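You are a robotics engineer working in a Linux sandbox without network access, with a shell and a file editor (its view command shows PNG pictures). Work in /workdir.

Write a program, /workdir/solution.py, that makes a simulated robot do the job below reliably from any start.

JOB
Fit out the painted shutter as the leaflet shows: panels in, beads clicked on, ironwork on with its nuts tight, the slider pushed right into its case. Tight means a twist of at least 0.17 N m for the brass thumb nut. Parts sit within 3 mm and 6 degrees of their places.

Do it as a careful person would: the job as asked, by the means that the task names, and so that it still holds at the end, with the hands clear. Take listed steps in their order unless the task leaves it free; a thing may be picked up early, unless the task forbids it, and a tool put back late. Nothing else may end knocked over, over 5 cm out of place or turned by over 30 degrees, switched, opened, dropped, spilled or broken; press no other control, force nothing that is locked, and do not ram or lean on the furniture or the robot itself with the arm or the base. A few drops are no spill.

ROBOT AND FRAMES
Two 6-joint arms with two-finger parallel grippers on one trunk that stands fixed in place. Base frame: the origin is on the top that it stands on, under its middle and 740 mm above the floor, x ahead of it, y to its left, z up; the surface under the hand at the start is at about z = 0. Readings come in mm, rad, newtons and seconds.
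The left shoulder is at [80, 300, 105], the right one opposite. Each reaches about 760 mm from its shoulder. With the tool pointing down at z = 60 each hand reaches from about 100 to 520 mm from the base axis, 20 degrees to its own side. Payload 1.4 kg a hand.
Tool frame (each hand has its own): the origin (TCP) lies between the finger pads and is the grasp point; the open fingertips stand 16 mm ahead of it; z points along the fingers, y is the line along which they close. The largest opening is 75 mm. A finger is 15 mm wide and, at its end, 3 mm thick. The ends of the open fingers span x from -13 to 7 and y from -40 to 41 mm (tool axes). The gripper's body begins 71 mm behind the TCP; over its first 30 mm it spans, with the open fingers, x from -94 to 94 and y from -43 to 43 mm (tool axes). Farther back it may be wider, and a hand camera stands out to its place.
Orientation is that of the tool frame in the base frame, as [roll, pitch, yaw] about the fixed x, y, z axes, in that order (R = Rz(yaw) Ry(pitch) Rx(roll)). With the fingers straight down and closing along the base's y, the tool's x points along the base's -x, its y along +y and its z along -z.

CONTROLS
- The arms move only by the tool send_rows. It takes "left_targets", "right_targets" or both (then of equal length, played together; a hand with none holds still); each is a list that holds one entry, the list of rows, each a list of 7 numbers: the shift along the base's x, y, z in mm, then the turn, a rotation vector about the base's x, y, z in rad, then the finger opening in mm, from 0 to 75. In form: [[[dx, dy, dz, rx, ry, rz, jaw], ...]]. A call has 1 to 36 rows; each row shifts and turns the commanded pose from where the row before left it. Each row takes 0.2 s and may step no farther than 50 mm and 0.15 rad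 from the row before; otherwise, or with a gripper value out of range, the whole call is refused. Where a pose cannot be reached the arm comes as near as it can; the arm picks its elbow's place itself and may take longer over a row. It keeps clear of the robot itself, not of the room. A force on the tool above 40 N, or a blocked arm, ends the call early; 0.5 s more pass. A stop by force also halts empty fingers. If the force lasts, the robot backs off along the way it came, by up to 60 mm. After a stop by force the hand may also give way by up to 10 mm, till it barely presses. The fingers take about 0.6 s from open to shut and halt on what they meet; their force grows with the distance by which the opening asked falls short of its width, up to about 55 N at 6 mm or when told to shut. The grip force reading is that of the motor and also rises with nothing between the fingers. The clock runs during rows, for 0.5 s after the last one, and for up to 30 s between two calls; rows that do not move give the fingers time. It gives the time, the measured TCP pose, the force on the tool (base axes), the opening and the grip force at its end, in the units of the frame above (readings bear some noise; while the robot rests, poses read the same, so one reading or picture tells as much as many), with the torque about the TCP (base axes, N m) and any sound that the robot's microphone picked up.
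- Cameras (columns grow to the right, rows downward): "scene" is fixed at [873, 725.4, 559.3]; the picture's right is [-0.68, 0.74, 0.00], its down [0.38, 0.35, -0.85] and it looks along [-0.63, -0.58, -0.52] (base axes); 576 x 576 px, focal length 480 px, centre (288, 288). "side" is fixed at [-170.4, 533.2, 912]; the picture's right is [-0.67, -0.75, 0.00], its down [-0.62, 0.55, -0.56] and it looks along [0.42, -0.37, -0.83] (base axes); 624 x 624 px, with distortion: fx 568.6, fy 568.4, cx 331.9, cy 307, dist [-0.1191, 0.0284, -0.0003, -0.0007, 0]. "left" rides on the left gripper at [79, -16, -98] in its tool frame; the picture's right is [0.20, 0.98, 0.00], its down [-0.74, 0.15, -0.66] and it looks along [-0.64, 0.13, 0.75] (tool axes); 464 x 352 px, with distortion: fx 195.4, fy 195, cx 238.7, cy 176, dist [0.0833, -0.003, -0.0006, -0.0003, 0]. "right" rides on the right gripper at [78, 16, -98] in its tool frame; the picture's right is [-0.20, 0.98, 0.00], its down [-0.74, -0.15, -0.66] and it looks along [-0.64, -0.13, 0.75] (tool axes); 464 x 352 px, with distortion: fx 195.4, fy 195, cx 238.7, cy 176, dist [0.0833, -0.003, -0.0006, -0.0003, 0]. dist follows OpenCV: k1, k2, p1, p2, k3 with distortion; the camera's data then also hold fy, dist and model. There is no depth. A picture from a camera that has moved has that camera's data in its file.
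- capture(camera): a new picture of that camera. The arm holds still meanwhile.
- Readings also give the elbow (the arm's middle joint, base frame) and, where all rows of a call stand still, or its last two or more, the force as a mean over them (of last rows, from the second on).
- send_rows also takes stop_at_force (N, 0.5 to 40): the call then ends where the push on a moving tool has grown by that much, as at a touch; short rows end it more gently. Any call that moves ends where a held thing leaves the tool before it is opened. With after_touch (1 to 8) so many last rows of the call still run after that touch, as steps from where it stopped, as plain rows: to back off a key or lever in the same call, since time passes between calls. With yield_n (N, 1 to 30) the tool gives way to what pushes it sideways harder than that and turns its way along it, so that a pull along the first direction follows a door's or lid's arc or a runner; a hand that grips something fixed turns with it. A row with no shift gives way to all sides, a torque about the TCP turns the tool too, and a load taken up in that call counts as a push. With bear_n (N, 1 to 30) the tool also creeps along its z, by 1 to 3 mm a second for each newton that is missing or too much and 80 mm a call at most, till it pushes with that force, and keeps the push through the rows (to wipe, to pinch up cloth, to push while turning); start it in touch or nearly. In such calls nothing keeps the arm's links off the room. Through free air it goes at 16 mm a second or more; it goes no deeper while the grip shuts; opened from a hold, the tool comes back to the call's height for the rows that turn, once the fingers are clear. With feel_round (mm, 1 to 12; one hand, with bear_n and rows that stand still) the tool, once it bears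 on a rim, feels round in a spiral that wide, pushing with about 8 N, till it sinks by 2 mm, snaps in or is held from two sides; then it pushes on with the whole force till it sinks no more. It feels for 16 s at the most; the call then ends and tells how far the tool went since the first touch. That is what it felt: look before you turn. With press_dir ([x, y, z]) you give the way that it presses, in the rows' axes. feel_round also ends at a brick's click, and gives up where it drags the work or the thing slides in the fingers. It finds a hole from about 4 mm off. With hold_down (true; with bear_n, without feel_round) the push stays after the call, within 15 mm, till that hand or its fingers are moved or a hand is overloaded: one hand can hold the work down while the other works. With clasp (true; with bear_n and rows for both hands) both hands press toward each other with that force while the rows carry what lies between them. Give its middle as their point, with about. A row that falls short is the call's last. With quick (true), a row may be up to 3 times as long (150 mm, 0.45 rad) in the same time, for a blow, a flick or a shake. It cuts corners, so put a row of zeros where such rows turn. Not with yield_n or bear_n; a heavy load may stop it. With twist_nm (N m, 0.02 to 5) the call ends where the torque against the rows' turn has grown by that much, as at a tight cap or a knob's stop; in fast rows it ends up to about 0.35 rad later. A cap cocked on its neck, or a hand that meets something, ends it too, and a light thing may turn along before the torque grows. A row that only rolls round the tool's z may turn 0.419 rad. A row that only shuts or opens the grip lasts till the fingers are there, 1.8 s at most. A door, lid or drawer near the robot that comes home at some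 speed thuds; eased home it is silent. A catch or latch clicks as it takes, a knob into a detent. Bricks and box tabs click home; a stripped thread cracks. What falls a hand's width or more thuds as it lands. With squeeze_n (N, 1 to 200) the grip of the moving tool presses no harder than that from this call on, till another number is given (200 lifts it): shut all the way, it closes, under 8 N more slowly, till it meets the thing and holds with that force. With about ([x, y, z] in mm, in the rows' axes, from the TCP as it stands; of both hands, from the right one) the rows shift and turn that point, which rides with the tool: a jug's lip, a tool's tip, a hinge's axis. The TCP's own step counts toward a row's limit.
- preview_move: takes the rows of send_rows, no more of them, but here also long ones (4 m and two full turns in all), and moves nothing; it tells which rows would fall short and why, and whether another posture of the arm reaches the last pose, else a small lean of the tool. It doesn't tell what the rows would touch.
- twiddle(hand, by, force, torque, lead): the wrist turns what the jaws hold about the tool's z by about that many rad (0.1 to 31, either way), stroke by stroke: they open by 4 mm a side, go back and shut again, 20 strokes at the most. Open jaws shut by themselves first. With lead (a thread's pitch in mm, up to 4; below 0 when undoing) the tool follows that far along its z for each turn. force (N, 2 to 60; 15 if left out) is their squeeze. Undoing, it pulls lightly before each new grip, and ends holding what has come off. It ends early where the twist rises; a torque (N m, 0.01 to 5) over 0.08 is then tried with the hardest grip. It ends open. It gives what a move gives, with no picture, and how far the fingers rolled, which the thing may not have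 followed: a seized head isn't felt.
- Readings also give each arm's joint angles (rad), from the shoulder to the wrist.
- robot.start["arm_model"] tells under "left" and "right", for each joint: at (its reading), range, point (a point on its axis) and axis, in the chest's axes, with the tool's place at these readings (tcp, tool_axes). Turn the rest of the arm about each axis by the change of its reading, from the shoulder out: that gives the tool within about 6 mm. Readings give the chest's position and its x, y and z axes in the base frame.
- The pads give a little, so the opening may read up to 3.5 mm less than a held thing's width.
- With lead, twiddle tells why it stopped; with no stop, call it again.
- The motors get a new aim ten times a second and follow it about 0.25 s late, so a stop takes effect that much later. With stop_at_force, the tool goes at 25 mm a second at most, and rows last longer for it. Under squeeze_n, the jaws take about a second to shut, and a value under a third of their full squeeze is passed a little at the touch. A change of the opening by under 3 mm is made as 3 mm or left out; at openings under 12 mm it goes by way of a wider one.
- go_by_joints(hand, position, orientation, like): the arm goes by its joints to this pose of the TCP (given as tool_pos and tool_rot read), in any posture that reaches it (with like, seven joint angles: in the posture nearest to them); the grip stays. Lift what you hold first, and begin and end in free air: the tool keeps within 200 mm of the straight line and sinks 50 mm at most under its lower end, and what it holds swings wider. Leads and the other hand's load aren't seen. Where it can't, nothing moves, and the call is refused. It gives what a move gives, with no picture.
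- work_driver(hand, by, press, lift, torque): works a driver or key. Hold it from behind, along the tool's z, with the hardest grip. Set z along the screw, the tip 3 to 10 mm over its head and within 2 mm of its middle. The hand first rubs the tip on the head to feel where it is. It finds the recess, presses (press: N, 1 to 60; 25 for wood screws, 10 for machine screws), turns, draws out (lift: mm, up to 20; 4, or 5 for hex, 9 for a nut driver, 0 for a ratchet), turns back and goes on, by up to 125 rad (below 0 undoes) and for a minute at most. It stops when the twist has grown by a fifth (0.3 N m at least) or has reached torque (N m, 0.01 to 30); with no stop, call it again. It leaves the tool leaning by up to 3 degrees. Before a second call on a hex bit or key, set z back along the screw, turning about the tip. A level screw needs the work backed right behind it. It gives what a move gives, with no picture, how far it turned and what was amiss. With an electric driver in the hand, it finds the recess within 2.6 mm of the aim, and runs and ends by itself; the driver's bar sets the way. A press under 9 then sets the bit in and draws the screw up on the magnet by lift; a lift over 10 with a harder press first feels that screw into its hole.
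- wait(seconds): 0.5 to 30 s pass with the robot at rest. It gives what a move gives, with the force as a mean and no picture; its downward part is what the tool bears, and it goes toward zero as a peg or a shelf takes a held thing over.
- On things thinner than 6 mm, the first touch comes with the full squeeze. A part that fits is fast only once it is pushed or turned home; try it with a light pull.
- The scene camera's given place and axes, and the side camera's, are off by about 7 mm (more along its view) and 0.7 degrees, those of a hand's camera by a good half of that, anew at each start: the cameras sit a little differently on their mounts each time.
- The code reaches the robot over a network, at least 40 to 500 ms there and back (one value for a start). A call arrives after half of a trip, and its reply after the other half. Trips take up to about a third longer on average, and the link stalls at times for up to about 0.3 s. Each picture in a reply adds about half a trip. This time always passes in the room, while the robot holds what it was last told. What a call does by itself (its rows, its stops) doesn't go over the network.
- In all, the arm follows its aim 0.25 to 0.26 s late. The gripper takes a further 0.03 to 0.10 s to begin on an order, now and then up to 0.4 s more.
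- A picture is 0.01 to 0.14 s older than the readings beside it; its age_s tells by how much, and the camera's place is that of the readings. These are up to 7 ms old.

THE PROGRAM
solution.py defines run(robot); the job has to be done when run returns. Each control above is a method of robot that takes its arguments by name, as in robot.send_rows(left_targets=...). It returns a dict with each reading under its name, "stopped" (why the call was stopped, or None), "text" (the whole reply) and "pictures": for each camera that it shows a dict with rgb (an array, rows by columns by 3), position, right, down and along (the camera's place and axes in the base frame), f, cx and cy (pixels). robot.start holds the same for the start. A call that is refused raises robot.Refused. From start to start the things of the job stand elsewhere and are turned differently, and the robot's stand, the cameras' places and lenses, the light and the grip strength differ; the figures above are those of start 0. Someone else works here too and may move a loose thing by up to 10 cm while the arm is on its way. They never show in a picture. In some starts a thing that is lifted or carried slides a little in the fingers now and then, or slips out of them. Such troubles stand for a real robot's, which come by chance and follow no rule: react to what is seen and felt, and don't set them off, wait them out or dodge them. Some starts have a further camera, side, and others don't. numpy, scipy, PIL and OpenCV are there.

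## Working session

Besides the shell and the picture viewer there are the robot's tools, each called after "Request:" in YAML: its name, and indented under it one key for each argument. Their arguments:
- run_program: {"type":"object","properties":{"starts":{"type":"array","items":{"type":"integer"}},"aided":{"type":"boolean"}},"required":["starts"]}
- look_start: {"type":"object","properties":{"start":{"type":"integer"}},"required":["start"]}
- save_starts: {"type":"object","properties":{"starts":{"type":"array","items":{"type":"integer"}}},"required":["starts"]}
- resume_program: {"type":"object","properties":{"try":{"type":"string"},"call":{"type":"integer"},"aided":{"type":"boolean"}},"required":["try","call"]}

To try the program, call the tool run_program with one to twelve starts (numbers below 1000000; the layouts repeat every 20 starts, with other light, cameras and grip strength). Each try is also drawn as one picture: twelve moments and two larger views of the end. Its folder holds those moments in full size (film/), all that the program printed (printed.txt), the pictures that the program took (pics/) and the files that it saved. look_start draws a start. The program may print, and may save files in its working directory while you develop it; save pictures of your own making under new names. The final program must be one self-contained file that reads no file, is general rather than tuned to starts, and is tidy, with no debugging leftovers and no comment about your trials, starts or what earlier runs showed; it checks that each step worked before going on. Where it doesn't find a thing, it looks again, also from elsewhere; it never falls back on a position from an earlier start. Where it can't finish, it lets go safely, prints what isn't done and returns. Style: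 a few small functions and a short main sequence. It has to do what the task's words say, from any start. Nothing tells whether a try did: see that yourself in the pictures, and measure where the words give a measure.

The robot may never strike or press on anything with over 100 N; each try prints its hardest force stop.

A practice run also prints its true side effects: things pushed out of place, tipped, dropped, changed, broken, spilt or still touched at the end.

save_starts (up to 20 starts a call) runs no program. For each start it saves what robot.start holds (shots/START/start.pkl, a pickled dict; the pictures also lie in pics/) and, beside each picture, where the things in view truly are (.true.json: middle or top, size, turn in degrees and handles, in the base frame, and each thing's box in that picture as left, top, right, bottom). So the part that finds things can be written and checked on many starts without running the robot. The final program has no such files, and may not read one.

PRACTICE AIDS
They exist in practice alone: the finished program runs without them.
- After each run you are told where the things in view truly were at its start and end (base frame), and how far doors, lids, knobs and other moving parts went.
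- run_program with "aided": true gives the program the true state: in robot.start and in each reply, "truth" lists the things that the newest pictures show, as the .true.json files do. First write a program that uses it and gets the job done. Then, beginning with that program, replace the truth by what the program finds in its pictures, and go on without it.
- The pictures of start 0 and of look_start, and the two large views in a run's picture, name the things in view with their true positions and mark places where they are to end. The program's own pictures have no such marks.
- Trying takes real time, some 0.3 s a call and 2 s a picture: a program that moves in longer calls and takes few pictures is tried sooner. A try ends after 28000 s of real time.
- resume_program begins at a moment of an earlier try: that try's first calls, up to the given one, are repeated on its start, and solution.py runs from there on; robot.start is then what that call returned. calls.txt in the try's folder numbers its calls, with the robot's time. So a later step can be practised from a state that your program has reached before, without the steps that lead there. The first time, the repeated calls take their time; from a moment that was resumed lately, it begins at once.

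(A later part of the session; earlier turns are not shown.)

```bash
cd /workdir && sed -n 1,560p solution.py
```

```text
"""Fits out the painted shutter: panels, beads, ironwork, nuts and slider.

All poses are 4 x 4 matrices in mm, in shutter axes: the origin lies on the bench under the shutter's
middle, x points toward the hinge side, z up. A part's own origin is the middle of its underside, with
x along its length. The hand cameras fit edge models of the shutter and the parts to each picture;
every such fit also refines a model of the arm's errors.
"""
import copy
import itertools

import cv2
import numpy as np
from numpy.linalg import inv, norm
from scipy.ndimage import map_coordinates
from scipy.optimize import linprog
from scipy.spatial import ConvexHull
from scipy.spatial.transform import Rotation

# ---------------------------------------------------------------- poses


def shift(x, y, z):
    T = np.eye(4)
    T[:3, 3] = x, y, z
    return T


def turn(axis, angle):
    T, i, j = np.eye(4), (axis + 1) % 3, (axis + 2) % 3
    T[i, i] = T[j, j] = np.cos(angle)
    T[j, i], T[i, j] = np.sin(angle), -np.sin(angle)
    return T


def spot(x, y, z, degrees=0):
    return shift(x, y, z) @ turn(2, np.radians(degrees))


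def from_vector(d):
    T = shift(*d[:3])
    T[:3, :3] = cv2.Rodrigues(np.array(d[3:], float))[0]
    return T


def to_vector(T):
    return np.r_[T[:3, 3], Rotation.from_matrix(T[:3, :3]).as_rotvec()]


def carry(T, points):
    return np.asarray(points) @ T[:3, :3].T + T[:3, 3]


def unit(v):
    return v / np.maximum(norm(v, axis=-1, keepdims=True), 1e-9)


def ramp(value, zero, one):
    return ((value - zero) / (one - zero)).clip(0, 1)


def spread(mm, degrees):
    """Standard deviations of a pose, as six numbers."""
    return np.r_[np.broadcast_to(mm, 3), np.radians(np.broadcast_to(degrees, 3))]


def heading(T):
    return np.degrees(np.arctan2(T[1, 0], T[0, 0]))


def apart(A, B):
    """How far the origins of two poses, and points 50 mm from them, lie apart."""
    return norm(to_vector(inv(A) @ B) * (1, 1, 1, 50, 50, 50))


# ---------------------------------------------------------------- shapes

ANY, RED, PLY, TEAL, ORANGE, BLACK, BRASS, STEEL, BENCH = range(9)
# Weighted log brightness, log red / green and log blue / green of each material.
COLOURS = np.array([[2.05, .17, -.27], [1.98, .60, -.32], [2.20, .16, -.34], [2.18, -.40, -.03],
                    [2.02, .60, -.60], [1.72, .06, -.06], [1.95, .33, -1.2], [2.05, .08, -.10],
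                    [2.05, .18, -.26]])
BOARD_RGB = np.array([157, 133, 92])
BOARD, TOP, PLATE = 9.0, 36.7, 3.0    # heights of the board, of the shutter's face and of an iron plate


def box(xs, ys, zs):
    return np.array(list(itertools.product(xs, ys, zs)), float)


def rod(a, b, radius, sides=16):
    axis = unit(np.subtract(b, a))
    u = unit(np.cross(axis, (0, 1, 0) if abs(axis[1]) < .9 else (1, 0, 0)))
    t = np.arange(sides) * 2 * np.pi / sides
    ring = radius * (1 + 3.3 / sides ** 2) * (np.outer(np.cos(t), u) + np.outer(np.sin(t), np.cross(axis, u)))
    return np.vstack([ring + a, ring + b])


class Shape:
    """Convex solids, each (corners, material), and upright holes, each (x, y, radius), in its plate."""

    def __init__(self, solids, holes=()):
        self.solids, self.holes = solids, holes
        self.corners = np.vstack([corners for corners, _ in solids])
        self.materials = np.array([material for _, material in solids])
        planes, first, ends, faces = [], [], [], []
        for corners, _ in solids:
            hull = ConvexHull(corners)
            sides, face = np.unique(hull.equations.round(4) + 0., axis=0, return_inverse=True)
            first.append(sum(map(len, planes)))
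            planes.append(sides)
            face = face.ravel() + first[-1]
            for (f, k), g in np.ndenumerate(hull.neighbors):
                if g > f and face[f] != face[g]:
                    ends.append(corners[np.delete(hull.simplices[f], k)])
                    faces.append((face[f], face[g]))
        self.planes, self.first = np.vstack(planes), np.array(first)
        self.ends, self.faces = np.array(ends), np.array(faces)
        self.radius = norm(self.corners, axis=1).max()
        self.middle = (self.corners.min(0) + self.corners.max(0)) / 2
        skin = np.linspace(self.ends[:, 0], self.ends[:, 1], 15).reshape(-1, 3)
        self.skin = skin[np.unique((skin // 9).astype(int), axis=0, return_index=True)[1]]

    def hit(self, eye, rays):
        """Multiple of each ray at which it first meets the shape, and the material and the normal there."""
        slope = (rays @ self.planes[:, :3].T + 1e-12).astype(np.float32)
        t = -(self.planes[:, :3] @ eye + self.planes[:, 3]).astype(np.float32) / slope
        enter = np.maximum.reduceat(np.where(slope < 0, t, -1e9), self.first, 1)
        leave = np.minimum.reduceat(np.where(slope > 0, t, 1e9), self.first, 1)
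        enter[(enter > leave) | (enter < 0)] = 1e9
        depth = enter.min(1)
        return depth, self.materials[enter.argmin(1)], self.planes[abs(t - depth[:, None]).argmin(1), :3]

    def distance(self, points):
        heights = (points @ self.planes[:, :3].T + self.planes[:, 3]).astype(np.float32)
        return np.maximum.reduceat(heights, self.first, 1).min(1)


STUDS = [(88.3, 125), (88.3, -125), (-93, 175), (-93, 15), (-93, -45)]
PINS = [(88.3, 151), (88.3, 99), (88.3, -99), (88.3, -151), (-77, -165), (-109, -165)]


def shutter_shape():
    """The frame with its rebates, tongues, studs and pins, on its board on the bench."""
    solids = []
    for zs, x, y in (((TOP - 10, TOP), 46, 55.8), ((BOARD, TOP - 10), 37.4, 47.4)):
        solids += [(box((s * x, s * 125), (-200, 200), zs), RED) for s in (1, -1)]
        solids += [(box((-x, x), ys, zs), RED) for ys in ((-200, -85 - y), (y - 85, 85 - y), (85 + y, 200))]
    for middle, s in itertools.product((85, -85), (1, -1)):
        solids += [(box((s * 47.6, s * 52.4), (middle - 58.5, middle + 58.5), (TOP, TOP + 4.8)), PLY),
                   (box((-29.7, 29.7), (middle + s * 57.6, middle + s * 62.4), (TOP, TOP + 4.8)), PLY),
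                   (box((s * 85, s * 137), (2 * middle, 2.5 * middle), (BOARD, BOARD + 10)), PLY)]
    solids += [(rod((x, y, TOP), (x, y, TOP + 13.5), 2.7, 8), STEEL) for x, y in STUDS]
    solids += [(rod((x, y, TOP), (x, y, TOP + 6.6), 2.1, 8), STEEL) for x, y in PINS]
    return Shape(solids + [(box((-149.7, 229.2), (-449, 449), (0, BOARD)), PLY),
                           (box((-900, 900), (-1500, 1500), (-50, 0)), BENCH)])


def bead_shape(length):
    return Shape([(box((.4 - length / 2, length / 2 - .4), (-8.55, 8.55), (.6, 13.1)), TEAL)])


BOW = [(-57, 0, 6), (-40, 0, 25), (-20, 0, 36.8), (20, 0, 36.8), (40, 0, 25), (57, 0, 6)]
SHUTTER = shutter_shape()
SHAPES = {
    "panel": Shape([(box((-54.9, 54.9), (-45, 45), (1.2, 9.3)), ORANGE),
                    (box((-30, 30), (-20.2, 20.2), (9.3, 20.5)), ORANGE)]),
    "long bead": bead_shape(138),
    "short bead": bead_shape(80),
    "hinge": Shape([(box((-36, 36), (-37, 22), (0, PLATE)), BLACK), (box((-25, 25), (22, 29), (0, PLATE)), BLACK),
                    (rod((-25, 29.6, 7.6), (25, 29.6, 7.6), 7.3), BLACK)],
                   [(0, -14.8, 3.6), (26, -14.8, 3), (-26, -14.8, 3)]),
    "case": Shape([(box((-84, 84), (-22, 22), (0, 3.4)), BLACK),
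                   (box((-29, 84), (-8.6, 8.6), (3.4, 18)), BLACK)],
                  [(-69, 0, 3.7), (51, 16, 3.1), (51, -16, 3.1)]),
    "handle": Shape([(box((s * 52, s * 95), (-13, 13), (0, PLATE)), BLACK) for s in (1, -1)]
                    + [(rod(a, b, 5.1, 12), BLACK) for a, b in zip(BOW, BOW[1:])],
                    [(80, 0, 3.6), (-80, 0, 3.6)]),
    "nut": Shape([(rod((0, 0, 8), (0, 0, 19.6), 11.7, 24), BRASS), (rod((0, 0, 0), (0, 0, 8), 7.5), BRASS),
                  (rod((0, 0, -.1), (0, 0, 19.7), 2.7, 12), ANY)]),
    "slider": Shape([(box((-62, 62), (-5, 5), (0, 10)), STEEL),
                     (np.vstack([rod((-41.5, 0, 20.7), (-41.5, 0, 31), 7.8),
                                 rod((-41.5, 0, 31), (-41.5, 0, 33.6), 5.2)]), BRASS)]),
}
# The leaflet's steps, in order: each kind of part with its places.
STEPS = {
    "panel": [spot(0, y, TOP - 10, 90) for y in (85, -85)],
    "long bead": [spot(x, y, TOP, 90) for y in (85, -85) for x in (50, -50)],
    "short bead": [spot(0, y, TOP) for y in (-145, -25, 25, 145)],
    "hinge": [spot(103.1, y, TOP, -90) for y in (-125, 125)],
    "case": [spot(-93, -114, TOP, -90)],
    "handle": [spot(-93, 95, TOP, -90)],
    "nut": [spot(x, y, TOP + PLATE) for x, y in STUDS],
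    "slider": [spot(-93, -150, TOP + 3.8, -90)],
}
UP, OUTSIDE = np.array([0., 0, 1]), np.array([0., -1, 0])
# For each kind: the side it comes from, how far from its place it first meets something, and how far when it is in.
ENTRIES = {"panel": (UP, 11, 0), "long bead": (UP, 5, 0), "short bead": (UP, 13.5, 0), "hinge": (UP, 13.5, 0),
           "case": (UP, 13.5, 0), "handle": (UP, 13.5, 0), "nut": (UP, 10.5, 4.2), "slider": (OUTSIDE, 110.5, 0)}
TWO_WAY = ("panel", "long bead", "short bead", "handle", "nut")    # alike after half a turn
# The stances in which parts may lie besides upright, as degrees of roll about their x.
ROLLS = {"long bead": (90, -90, 180), "short bead": (90, -90, 180), "handle": (102,), "nut": (62, 90, 180),
         "slider": (82, -82)}


def rolled(kind, degrees):
    return shift(*SHAPES[kind].middle) @ turn(0, np.radians(degrees)) @ shift(*-SHAPES[kind].middle)


def laid(kind, roll):
    """A part's pose when it is rolled so and touches the level 0."""
    corners = SHAPES[kind].corners
    return shift(0, 0, corners[:, 2].min() - carry(rolled(kind, roll), corners)[:, 2].min()) @ rolled(kind, roll)


def stance(kind, pose):
    """The roll of the stance that is nearest to a pose."""
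    return max((0, *ROLLS.get(kind, ())), key=lambda roll: (pose @ rolled(kind, -roll))[2, 2])


def variants(kind, pose):
    """The poses in which a part is the same as in this one."""
    turns = range(0, 360, 20) if kind == "nut" else (0, 180) if kind in TWO_WAY else [0]
    return [pose @ spot(0, 0, 0, degrees) for degrees in turns]


def nearest_alike(kind, pose, other):
    """Of the poses that look like this one, the nearest to another.

    A bead's groove is too faint to see; where all else is even, the bead is taken to have tipped outward.
    """
    alike = variants(kind, pose) + (variants(kind, pose @ rolled(kind, 180)) if "bead" in kind else [])
    return max(alike, key=lambda p: np.trace(p[:3, :3].T @ other[:3, :3]) + .3 * p[:2, 2] @ unit(p[:2, 3]))


def way_to_go(kind, pose, place):
    """How far a part is from its place along its way in; infinite where it is off that way."""
    out, miss = ENTRIES[kind][0], (pose - place)[:3, 3]
    askew = min(norm(to_vector(inv(p) @ pose)[3:]) for p in variants(kind, place))
    return miss @ out if norm(np.cross(miss, out)) < (9 if kind == "slider" else 4.5) and askew < .25 else np.inf


def entered(kind, pose, place):
    return way_to_go(kind, pose, place) < ENTRIES[kind][1] - 2


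class Trouble(Exception):
    """A step did not work out."""


class Part:
    """A part where it is believed to be; a held part's pose is relative to the tool."""

    def __init__(self, kind, pose, score=0.):
        self.kind, self.shape, self.pose, self.score = kind, SHAPES[kind], pose, score
        self.fitted = self.whole = self.sure = self.studied = False

    def middle(self):
        return carry(self.pose, self.shape.middle)

    def level(self):
        return (self.pose @ rolled(self.kind, -stance(self.kind, self.pose)))[2, 2] > np.cos(.04)

    def core(self):
        return carry(self.pose, .7 * self.shape.skin + .3 * self.shape.middle)

    def overlaps(self, other):
        return any(p.shape.distance(carry(inv(p.pose), q.core())).min() < 0 for p, q in ((self, other), (other, self)))


# ---------------------------------------------------------------- pictures


def tint(rgb):
    """Colours in the terms of COLOURS."""
    v = np.log(np.maximum(rgb, 0) + 8)
    return np.stack([.45 * v.mean(-1), v[..., 0] - v[..., 1], v[..., 2] - v[..., 1]], -1)


class View:
    """A picture with its lens, its camera's pose and a mask of the pixels that show the room."""

    def __init__(self, picture):
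        self.rgb = picture["rgb"].astype(np.float32)
        self.focal = np.array([picture["f"], picture.get("fy", picture["f"])])
        self.centre = np.array([picture["cx"], picture["cy"]]) - .5
        self.lens = np.array(picture.get("dist", np.zeros(5)))
        self.pose = shift(*picture["position"])
        axes = np.array([picture["right"], picture["down"], picture["along"]]).T
        self.pose[:3, :3] = Rotation.from_matrix(axes).as_matrix()
        self.free = np.zeros(self.rgb.shape[:2], bool)
        self.free[2:-2, 2:-2] = True

    def pixels(self, points):
        """Where points, given in the camera's axes, are seen."""
        x, y = (np.clip(points[..., i] / np.maximum(points[..., 2], 1), -2, 2) for i in (0, 1))
        r, k = x * x + y * y, self.lens
        scale = 1 + r * (k[0] + k[1] * r)
        return self.centre + self.focal * np.stack([x * scale + 2 * k[2] * x * y + k[3] * (r + 2 * x * x),
                                                    y * scale + 2 * k[3] * x * y + k[2] * (r + 2 * y * y)], -1)

    def normals(self, points, tangents):
        """Normals of edges in the picture, and the pixels that these edges move per mm along each axis."""
        normal = unit(self.pixels(points + .1 * unit(tangents)) - self.pixels(points))[:, ::-1] * (1, -1)
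        moves = [((self.pixels(points + d) - self.pixels(points - d)) * normal).sum(1) for d in np.eye(3) / 2]
        return normal, np.stack(moves, 1)

    def shows(self, pixels):
        i = np.rint(pixels).astype(int)
        return self.free[i[..., 1].clip(0, self.free.shape[0] - 1), i[..., 0].clip(0, self.free.shape[1] - 1)]

    def without(self, parts, material):
        """A copy that does not show what these parts have of a material."""
        view, known = copy.copy(self), np.zeros(self.free.shape, np.uint8)
        for part in parts:
            for corners, m in part.shape.solids:
                points = carry(inv(self.pose) @ part.pose, corners)
                if m == material and points[:, 2].min() > 20:
                    cv2.fillConvexPoly(known, cv2.convexHull(np.rint(self.pixels(points)).astype(np.int32)), 1)
        view.free = self.free & (cv2.dilate(known, np.ones((3, 3))) == 0)
        return view

    def colours(self, pixels):
        u = pixels.astype(np.float32)
        return cv2.remap(self.rgb, u[..., 0], u[..., 1], cv2.INTER_CUBIC, borderMode=cv2.BORDER_REPLICATE)


def cast(scene, rays):
    """First hits of rays from the camera in a scene of (shape, pose in the camera's axes)."""
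    depth, material, normal = np.full(len(rays), 1e9), np.full(len(rays), ANY), np.zeros_like(rays)
    for shape, pose in scene:
        some = np.flatnonzero(norm(np.cross(unit(rays), pose[:3, 3]), axis=1) < shape.radius)
        if len(some):
            t, m, n = shape.hit(inv(pose)[:3, 3], rays[some] @ pose[:3, :3])
            nearer = t < depth[some]
            some = some[nearer]
            depth[some], material[some], normal[some] = t[nearer], m[nearer], n[nearer] @ pose[:3, :3].T
    return depth, material, normal


def edge_points(shape, eye, focal):
    """Points with tangents, about 3 pixels apart, on the edges and hole rims that face the eye."""
    front = (shape.planes[:, :3] @ eye + shape.planes[:, 3] > 0)[shape.faces]
    sharp = shape.planes[shape.faces, :3].prod(1).sum(1) < .6
    a, b = shape.ends[(front[:, 0] != front[:, 1]) | (front[:, 0] & sharp)].transpose(1, 0, 2)
    sight = (a + b) / 2 - eye
    counts = np.ceil(norm(np.cross(b - a, unit(sight)), axis=1) * focal / norm(sight, axis=1) / 3)
    counts = counts.astype(int).clip(1, 150)
    edge = np.repeat(np.arange(len(counts)), counts)
    t = (np.arange(len(edge)) - (np.cumsum(counts) - counts)[edge] + .5) / counts[edge]
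    points, tangents = [a[edge] + (b - a)[edge] * t[:, None]], [(b - a)[edge]]
    for x, y, radius in shape.holes:
        sight = eye - (x, y, 0)
        if focal * (2 * radius * sight[2] - PLATE * norm(sight[:2])) / (sight @ sight) < 3.5:
            continue
        angle = np.arctan2(eye[1] - y, eye[0] - x) + np.radians(range(-75, 76, 25))
        out = np.c_[np.cos(angle), np.sin(angle), 0 * angle]
        points.append(radius * out + (x, y, PLATE))
        tangents.append(np.cross(out, (0, 0, 1)))
    return np.vstack(points), np.vstack(tangents), np.arange(sum(map(len, points))) >= len(edge)


def outline(view, shape, pose, scene, creases):
    """Visible points of a shape's edges, in the camera's axes.

    Each comes with its normal, its moves, the materials on both sides and its flank: 0 or 1 at the ends, else 2.
    """
    points, tangents, rim = edge_points(shape, inv(pose)[:3, 3], view.focal[0])
    flank = np.where(rim | (abs(tangents[:, 0]) > abs(tangents[:, 1])), 2, points[:, 0] > 0)
    points, tangents = carry(pose, points), tangents @ pose[:3, :3].T
    keep = view.shows(view.pixels(points)) & (points[:, 2] > 20) & (norm(points, axis=1) < 680)
    points, tangents, rim, flank = points[keep], tangents[keep], rim[keep], flank[keep]
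    normal, moves = view.normals(points, tangents)
    aside = .5 * moves / np.maximum((moves ** 2).sum(1, keepdims=True), 1e-9)
    (t0, m0, n0), (t1, m1, n1) = cast(scene, points - aside), cast(scene, points + aside)
    hidden_by = (1 - np.maximum(t0, t1)) * norm(points, axis=1)
    keep = (hidden_by < 2.5) & (rim | (m0 != m1) | (abs(t0 - t1) > .04) | creases & ((n0 * n1).sum(1) < .6))
    sides = np.where(rim[:, None], ANY, np.c_[m0, m1])
    return points[keep], normal[keep], moves[keep], sides[keep], flank[keep]


def find_edges(view, pixels, normal, sides, reach):
    """Offset along each normal to the edge that best parts the expected materials, and its merit."""
    if not len(pixels):
        return np.zeros(0), np.zeros(0)
    steps = np.arange(-reach - 2.5, reach + 2.6, .5)
    line, along = pixels[:, None] + steps[:, None] * normal[:, None], normal[:, None, ::-1] * (1, -1)
    rgb = sum(view.colours(line + k * along) for k in (-1, 0, 1)) / 3
    slope = norm(rgb[:, 2:] - rgb[:, :-2], axis=-1)
    slope = (slope[:, :-2] + 2 * slope[:, 1:-1] + slope[:, 2:]) / 4
    before, here, after = slope[:, 2:-4], slope[:, 3:-3], slope[:, 4:-2]
    colour, steps = tint(rgb), steps[5:-5]
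    change, due = colour[:, 9:-1] - colour[:, 1:-9], (COLOURS[sides[:, 1]] - COLOURS[sides[:, 0]])[:, None]
    size, vague = norm(change, axis=-1), np.isin(sides, (ANY, STEEL))
    merit = (unit(change) * unit(due)).sum(-1) * (.6 * ramp(size, 0, .12) + .4 * ramp(size, 0, .4))
    for k, seen in enumerate((colour[:, 1:-9], colour[:, 9:-1])):
        off = norm((seen - COLOURS[sides[:, k], None])[..., 1:], axis=-1)
        merit *= np.exp(-(off / np.where(sides[:, k, None] == BRASS, 1.4, .7)) ** 2)
    plain = np.where((sides == BRASS).sum(1, keepdims=True) == 1, .22, .4) * ramp(size, 0, .15)
    merit = np.where(vague.any(1)[:, None], .7 * ramp(size, 0, .25), np.maximum(merit, plain))
    merit = np.where((sides == (ANY, BLACK)).all(1)[:, None], ramp(change[..., 0], 0, -.25), merit)
    merit *= (here >= before) & (here > after) & view.shows(line[:, 5:-5])
    merit *= ramp(here, 1, 5)
    best = np.arange(len(pixels)), (merit * np.exp(-.4 * (steps / reach) ** 2)).argmax(1)
    fine = .25 * (before - after)[best] / np.minimum((before - 2 * here + after)[best], -1e-6)
    return steps[best[1]] + fine.clip(-.5, .5), np.where(merit[best] > .2, merit[best], 0)


def edge_terms(view, shape, pose, scene, reach, creases=False):
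    """Normal equations for a small move of a shape in the camera's axes; per flank, points that fit and all points."""
    points, normal, moves, sides, flank = outline(view, shape, pose, scene, creases)
    offset, merit = find_edges(view, view.pixels(points), normal, sides, reach)
    jacobian = np.c_[moves, np.cross(points, moves)]
    weight = merit / (1 + (offset / max(reach / 3, .7)) ** 2) * np.where((sides == BENCH).any(1), .3, 1)
    agreement = ramp(merit, 0, .45) * np.exp(-(offset / 1.5) ** 2)
    telling = np.where((sides[:, 0] != sides[:, 1]) | (sides[:, 0] == ANY), 1, .25)
    tally = np.array([np.bincount(flank, agreement * telling, 3), np.bincount(flank, telling, 3)])
    return jacobian.T @ (jacobian * weight[:, None]), jacobian.T @ (weight * offset), tally


def adjoint(T):
    """Turns a small move in T's own axes into one in the axes that T is given in."""
    R = T[:3, :3]
    return np.block([[R, np.cross(T[:3, 3], R.T).T], [np.zeros((3, 3)), R]])


def scene_of(view, parts):
    back = inv(view.pose)
    return [(SHUTTER, back)] + [(p.shape, back @ p.pose) for p in parts]


def fit_camera(view, expected, doubt, parts, reaches):
    """Refines a camera's pose by the edges of the shutter and of the fitted parts.

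    Returns its new covariance and the share of the shutter's edges that fit.
    """
    prior, known = inv(doubt), [0] + [i + 1 for i, p in enumerate(parts) if p.fitted]
    for reach in reaches:
        scene = scene_of(view, parts)
        hs, bs, tallies = zip(*(edge_terms(view, *scene[i], scene, reach) for i in known))
        doubt = inv(prior + sum(hs))
        view.pose = view.pose @ from_vector(-doubt @ (sum(bs) + prior @ to_vector(inv(expected) @ view.pose)))
    return doubt, tallies[0][0].sum() / (tallies[0][1].sum() + 20)


def fit_part(views, part, others, doubt, reaches=(8, 5, 3, 2, 2), about=None):
    """Refines a part's pose by its edges and scores it. Its doubt is about its own origin, or about another pose."""
    first = part.pose
    axes = adjoint(inv(shift(*first[:3, 3]) if about is None else about) @ first)
    prior = axes.T @ np.diag(doubt ** -2.) @ axes
    for reach in reaches:
        H, g, tally = prior.copy(), -prior @ to_vector(inv(first) @ part.pose), 0
        for view in views:
            scene = scene_of(view, others + [part])
            h, b, counts = edge_terms(view, *scene[-1], scene, reach, True)
            link = adjoint(scene[-1][1])
            H, g, tally = H + link.T @ h @ link, g + link.T @ b, tally + counts
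        part.pose = part.pose @ from_vector(np.linalg.solve(H, g))
    good, count = tally
    part.score = good.sum() / (count.sum() + 3) * ((good + .5) / (count + .5))[:2].min() ** .5
    part.whole = count[:2].min() > 1.5
    return part


# ---------------------------------------------------------------- finding things


def likeness(colour, material):
    """From 0 to 1: how much each colour looks like the material."""
    light, red, blue = np.moveaxis(colour, -1, 0)
    if material == TEAL:
        return ramp(red, 0, -.2)
    if material == RED:
        return ramp(red, .25, .4) * ramp(blue, -.55, -.45)
    if material == ORANGE:
        return ramp(red, .3, .45) * ramp(blue, -.25, -.4)
    if material == BRASS:
        return ramp(blue, -.5, -.75) * ramp(red, .62, .5)
    if material == STEEL:    # it mirrors the room, so it is known only by standing out
        around = cv2.medianBlur((colour * 60 + 80).clip(0, 255).astype(np.uint8), 21)
        return ramp(norm(colour - (around - 79.5) / 60, axis=-1), .06, .2)
    return ramp(blue, -.22, -.13) * ramp(abs(red - .05), .25, .15) * ramp(light, 2.2, 2.05)


def shaded(colour, material):
    """From 0 to 1: whether each colour may be the material in deep shade."""
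    hue = ramp(colour[..., 2], -.35, -.55) if material == BRASS else material == BLACK
    return hue * ramp(colour[..., 0], 1.65, 1.5)


def top_view(view, middle, half, z, cell):
    """Colours of a square of the level z from above, where they are seen, and the square's corner."""
    corner = np.subtract(middle, half)
    xs, ys = (corner[i] + np.arange(0, 2 * half, cell) for i in (0, 1))
    grid = np.stack([*np.meshgrid(xs, ys), np.full((len(ys), len(xs)), z)], -1)
    pixels = view.pixels(carry(inv(view.pose), grid))
    return tint(view.colours(pixels)), view.shows(pixels), corner


def white_balance(views):
    """Gains for red, green and blue that give the board its known colour."""
    points = box(range(-140, 221, 20), np.r_[-440:-239:20, 240:441:20], [BOARD])
    pixels = [view.pixels(carry(inv(view.pose), points)) for view in views]
    seen = np.vstack([view.colours(u[None])[0][view.shows(u)] for view, u in zip(views, pixels)])
    return (BOARD_RGB / np.median(seen, 0)).astype(np.float32)


def stencil(solids, degrees, cell, rim):
    """+1 inside the plans of solids turned by an angle, -1 in a band around them, each summing to one."""
    half = int((norm(np.vstack(solids)[:, :2], axis=1).max() + rim) / cell + 2)
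    x = np.arange(-half, half + 1) * cell
    hulls = [ConvexHull(carry(spot(0, 0, 0, degrees), corners)[:, :2]).equations for corners in solids]
    gap = np.min([np.max([a * x + b * x[:, None] + c for a, b, c in hull], 0) for hull in hulls], 0)
    inside, band = gap < .5, (gap > rim / 3) & (gap < rim)
    return (inside / inside.sum() - band / band.sum()).astype(np.float32)


def best_matches(layers, angles, cell, rim, least, most):
    """Peaks (score, x, y, degrees) of the match between top views and their solids, best first."""
    scores = np.array([np.min([cv2.filter2D(image.astype(np.float32), -1, stencil(solids, a, cell, rim),
                                            borderType=cv2.BORDER_CONSTANT) for image, solids in layers], 0)
                       for a in angles])
    best = cv2.GaussianBlur(scores.max(0), (0, 0), 1)
    peaks = np.argwhere((best > least) & (best >= cv2.dilate(best, np.ones((13, 13)))))
    return sorted(((best[r, c], c * cell, r * cell, angles[scores[:, r, c].argmax()]) for r, c in peaks))[::-1][:most]


def shutter_match(views, middle, half, angles):
    """The pose of the red frame that best explains the views."""
    image = 0
    for view in views:
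        colour, seen, corner = top_view(view, middle, half, TOP, 3)
        red = likeness(colour, RED)
        image = image + seen * (red - (1 - red) * ramp(colour[..., 2], -.2, -.3) * ramp(colour[..., 0], 1.9, 2.1))
    found = best_matches([(image, [corners for corners, _ in SHUTTER.solids[:5]])], angles, 3, 24, 0, 1)
    _, x, y, degrees = found[0] if found else (0, half, half, 0)
    return spot(corner[0] + x, corner[1] + y, 0, degrees)


def camera_guesses(view, doubt):
    """Poses that a camera may have, the more the greater the doubt, each also shifted to where the shutter is seen."""
    expected, count = view.pose, 6 if np.trace(doubt[3:, 3:]) < .006 else 24
    for d in [np.zeros(6), *np.random.default_rng(0).multivariate_normal(np.zeros(6), doubt, count)]:
        probe = copy.copy(view)
        probe.pose = expected @ from_vector(d)
        yield probe.pose
        yield inv(shutter_match([probe], (0, 0), 330, range(-14, 15, 2))) @ probe.pose


def ground(points, parts=()):
    """Heights of what lies uppermost at some points."""
    eye = np.r_[points[:, :2].mean(0), 5000]
    scene = [(SHUTTER, shift(*-eye))] + [(p.shape, shift(*-eye) @ p.pose) for p in parts]
    return (1 - cast(scene, points * (1, 1, 0) - eye)[0].clip(max=1)) * eye[2]


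def resting(shape, pose, parts):
    """The poses in which a shape may rest about there: level, and aslant where it lies across an edge."""
    middle, skin = carry(pose, shape.middle), carry(pose, shape.skin)
    under = ground(skin, parts)
    poses = [shift(0, 0, np.sort(under)[len(under) // 2] - skin[:, 2].min() + shape.corners[:, 2].min()) @ pose]
```

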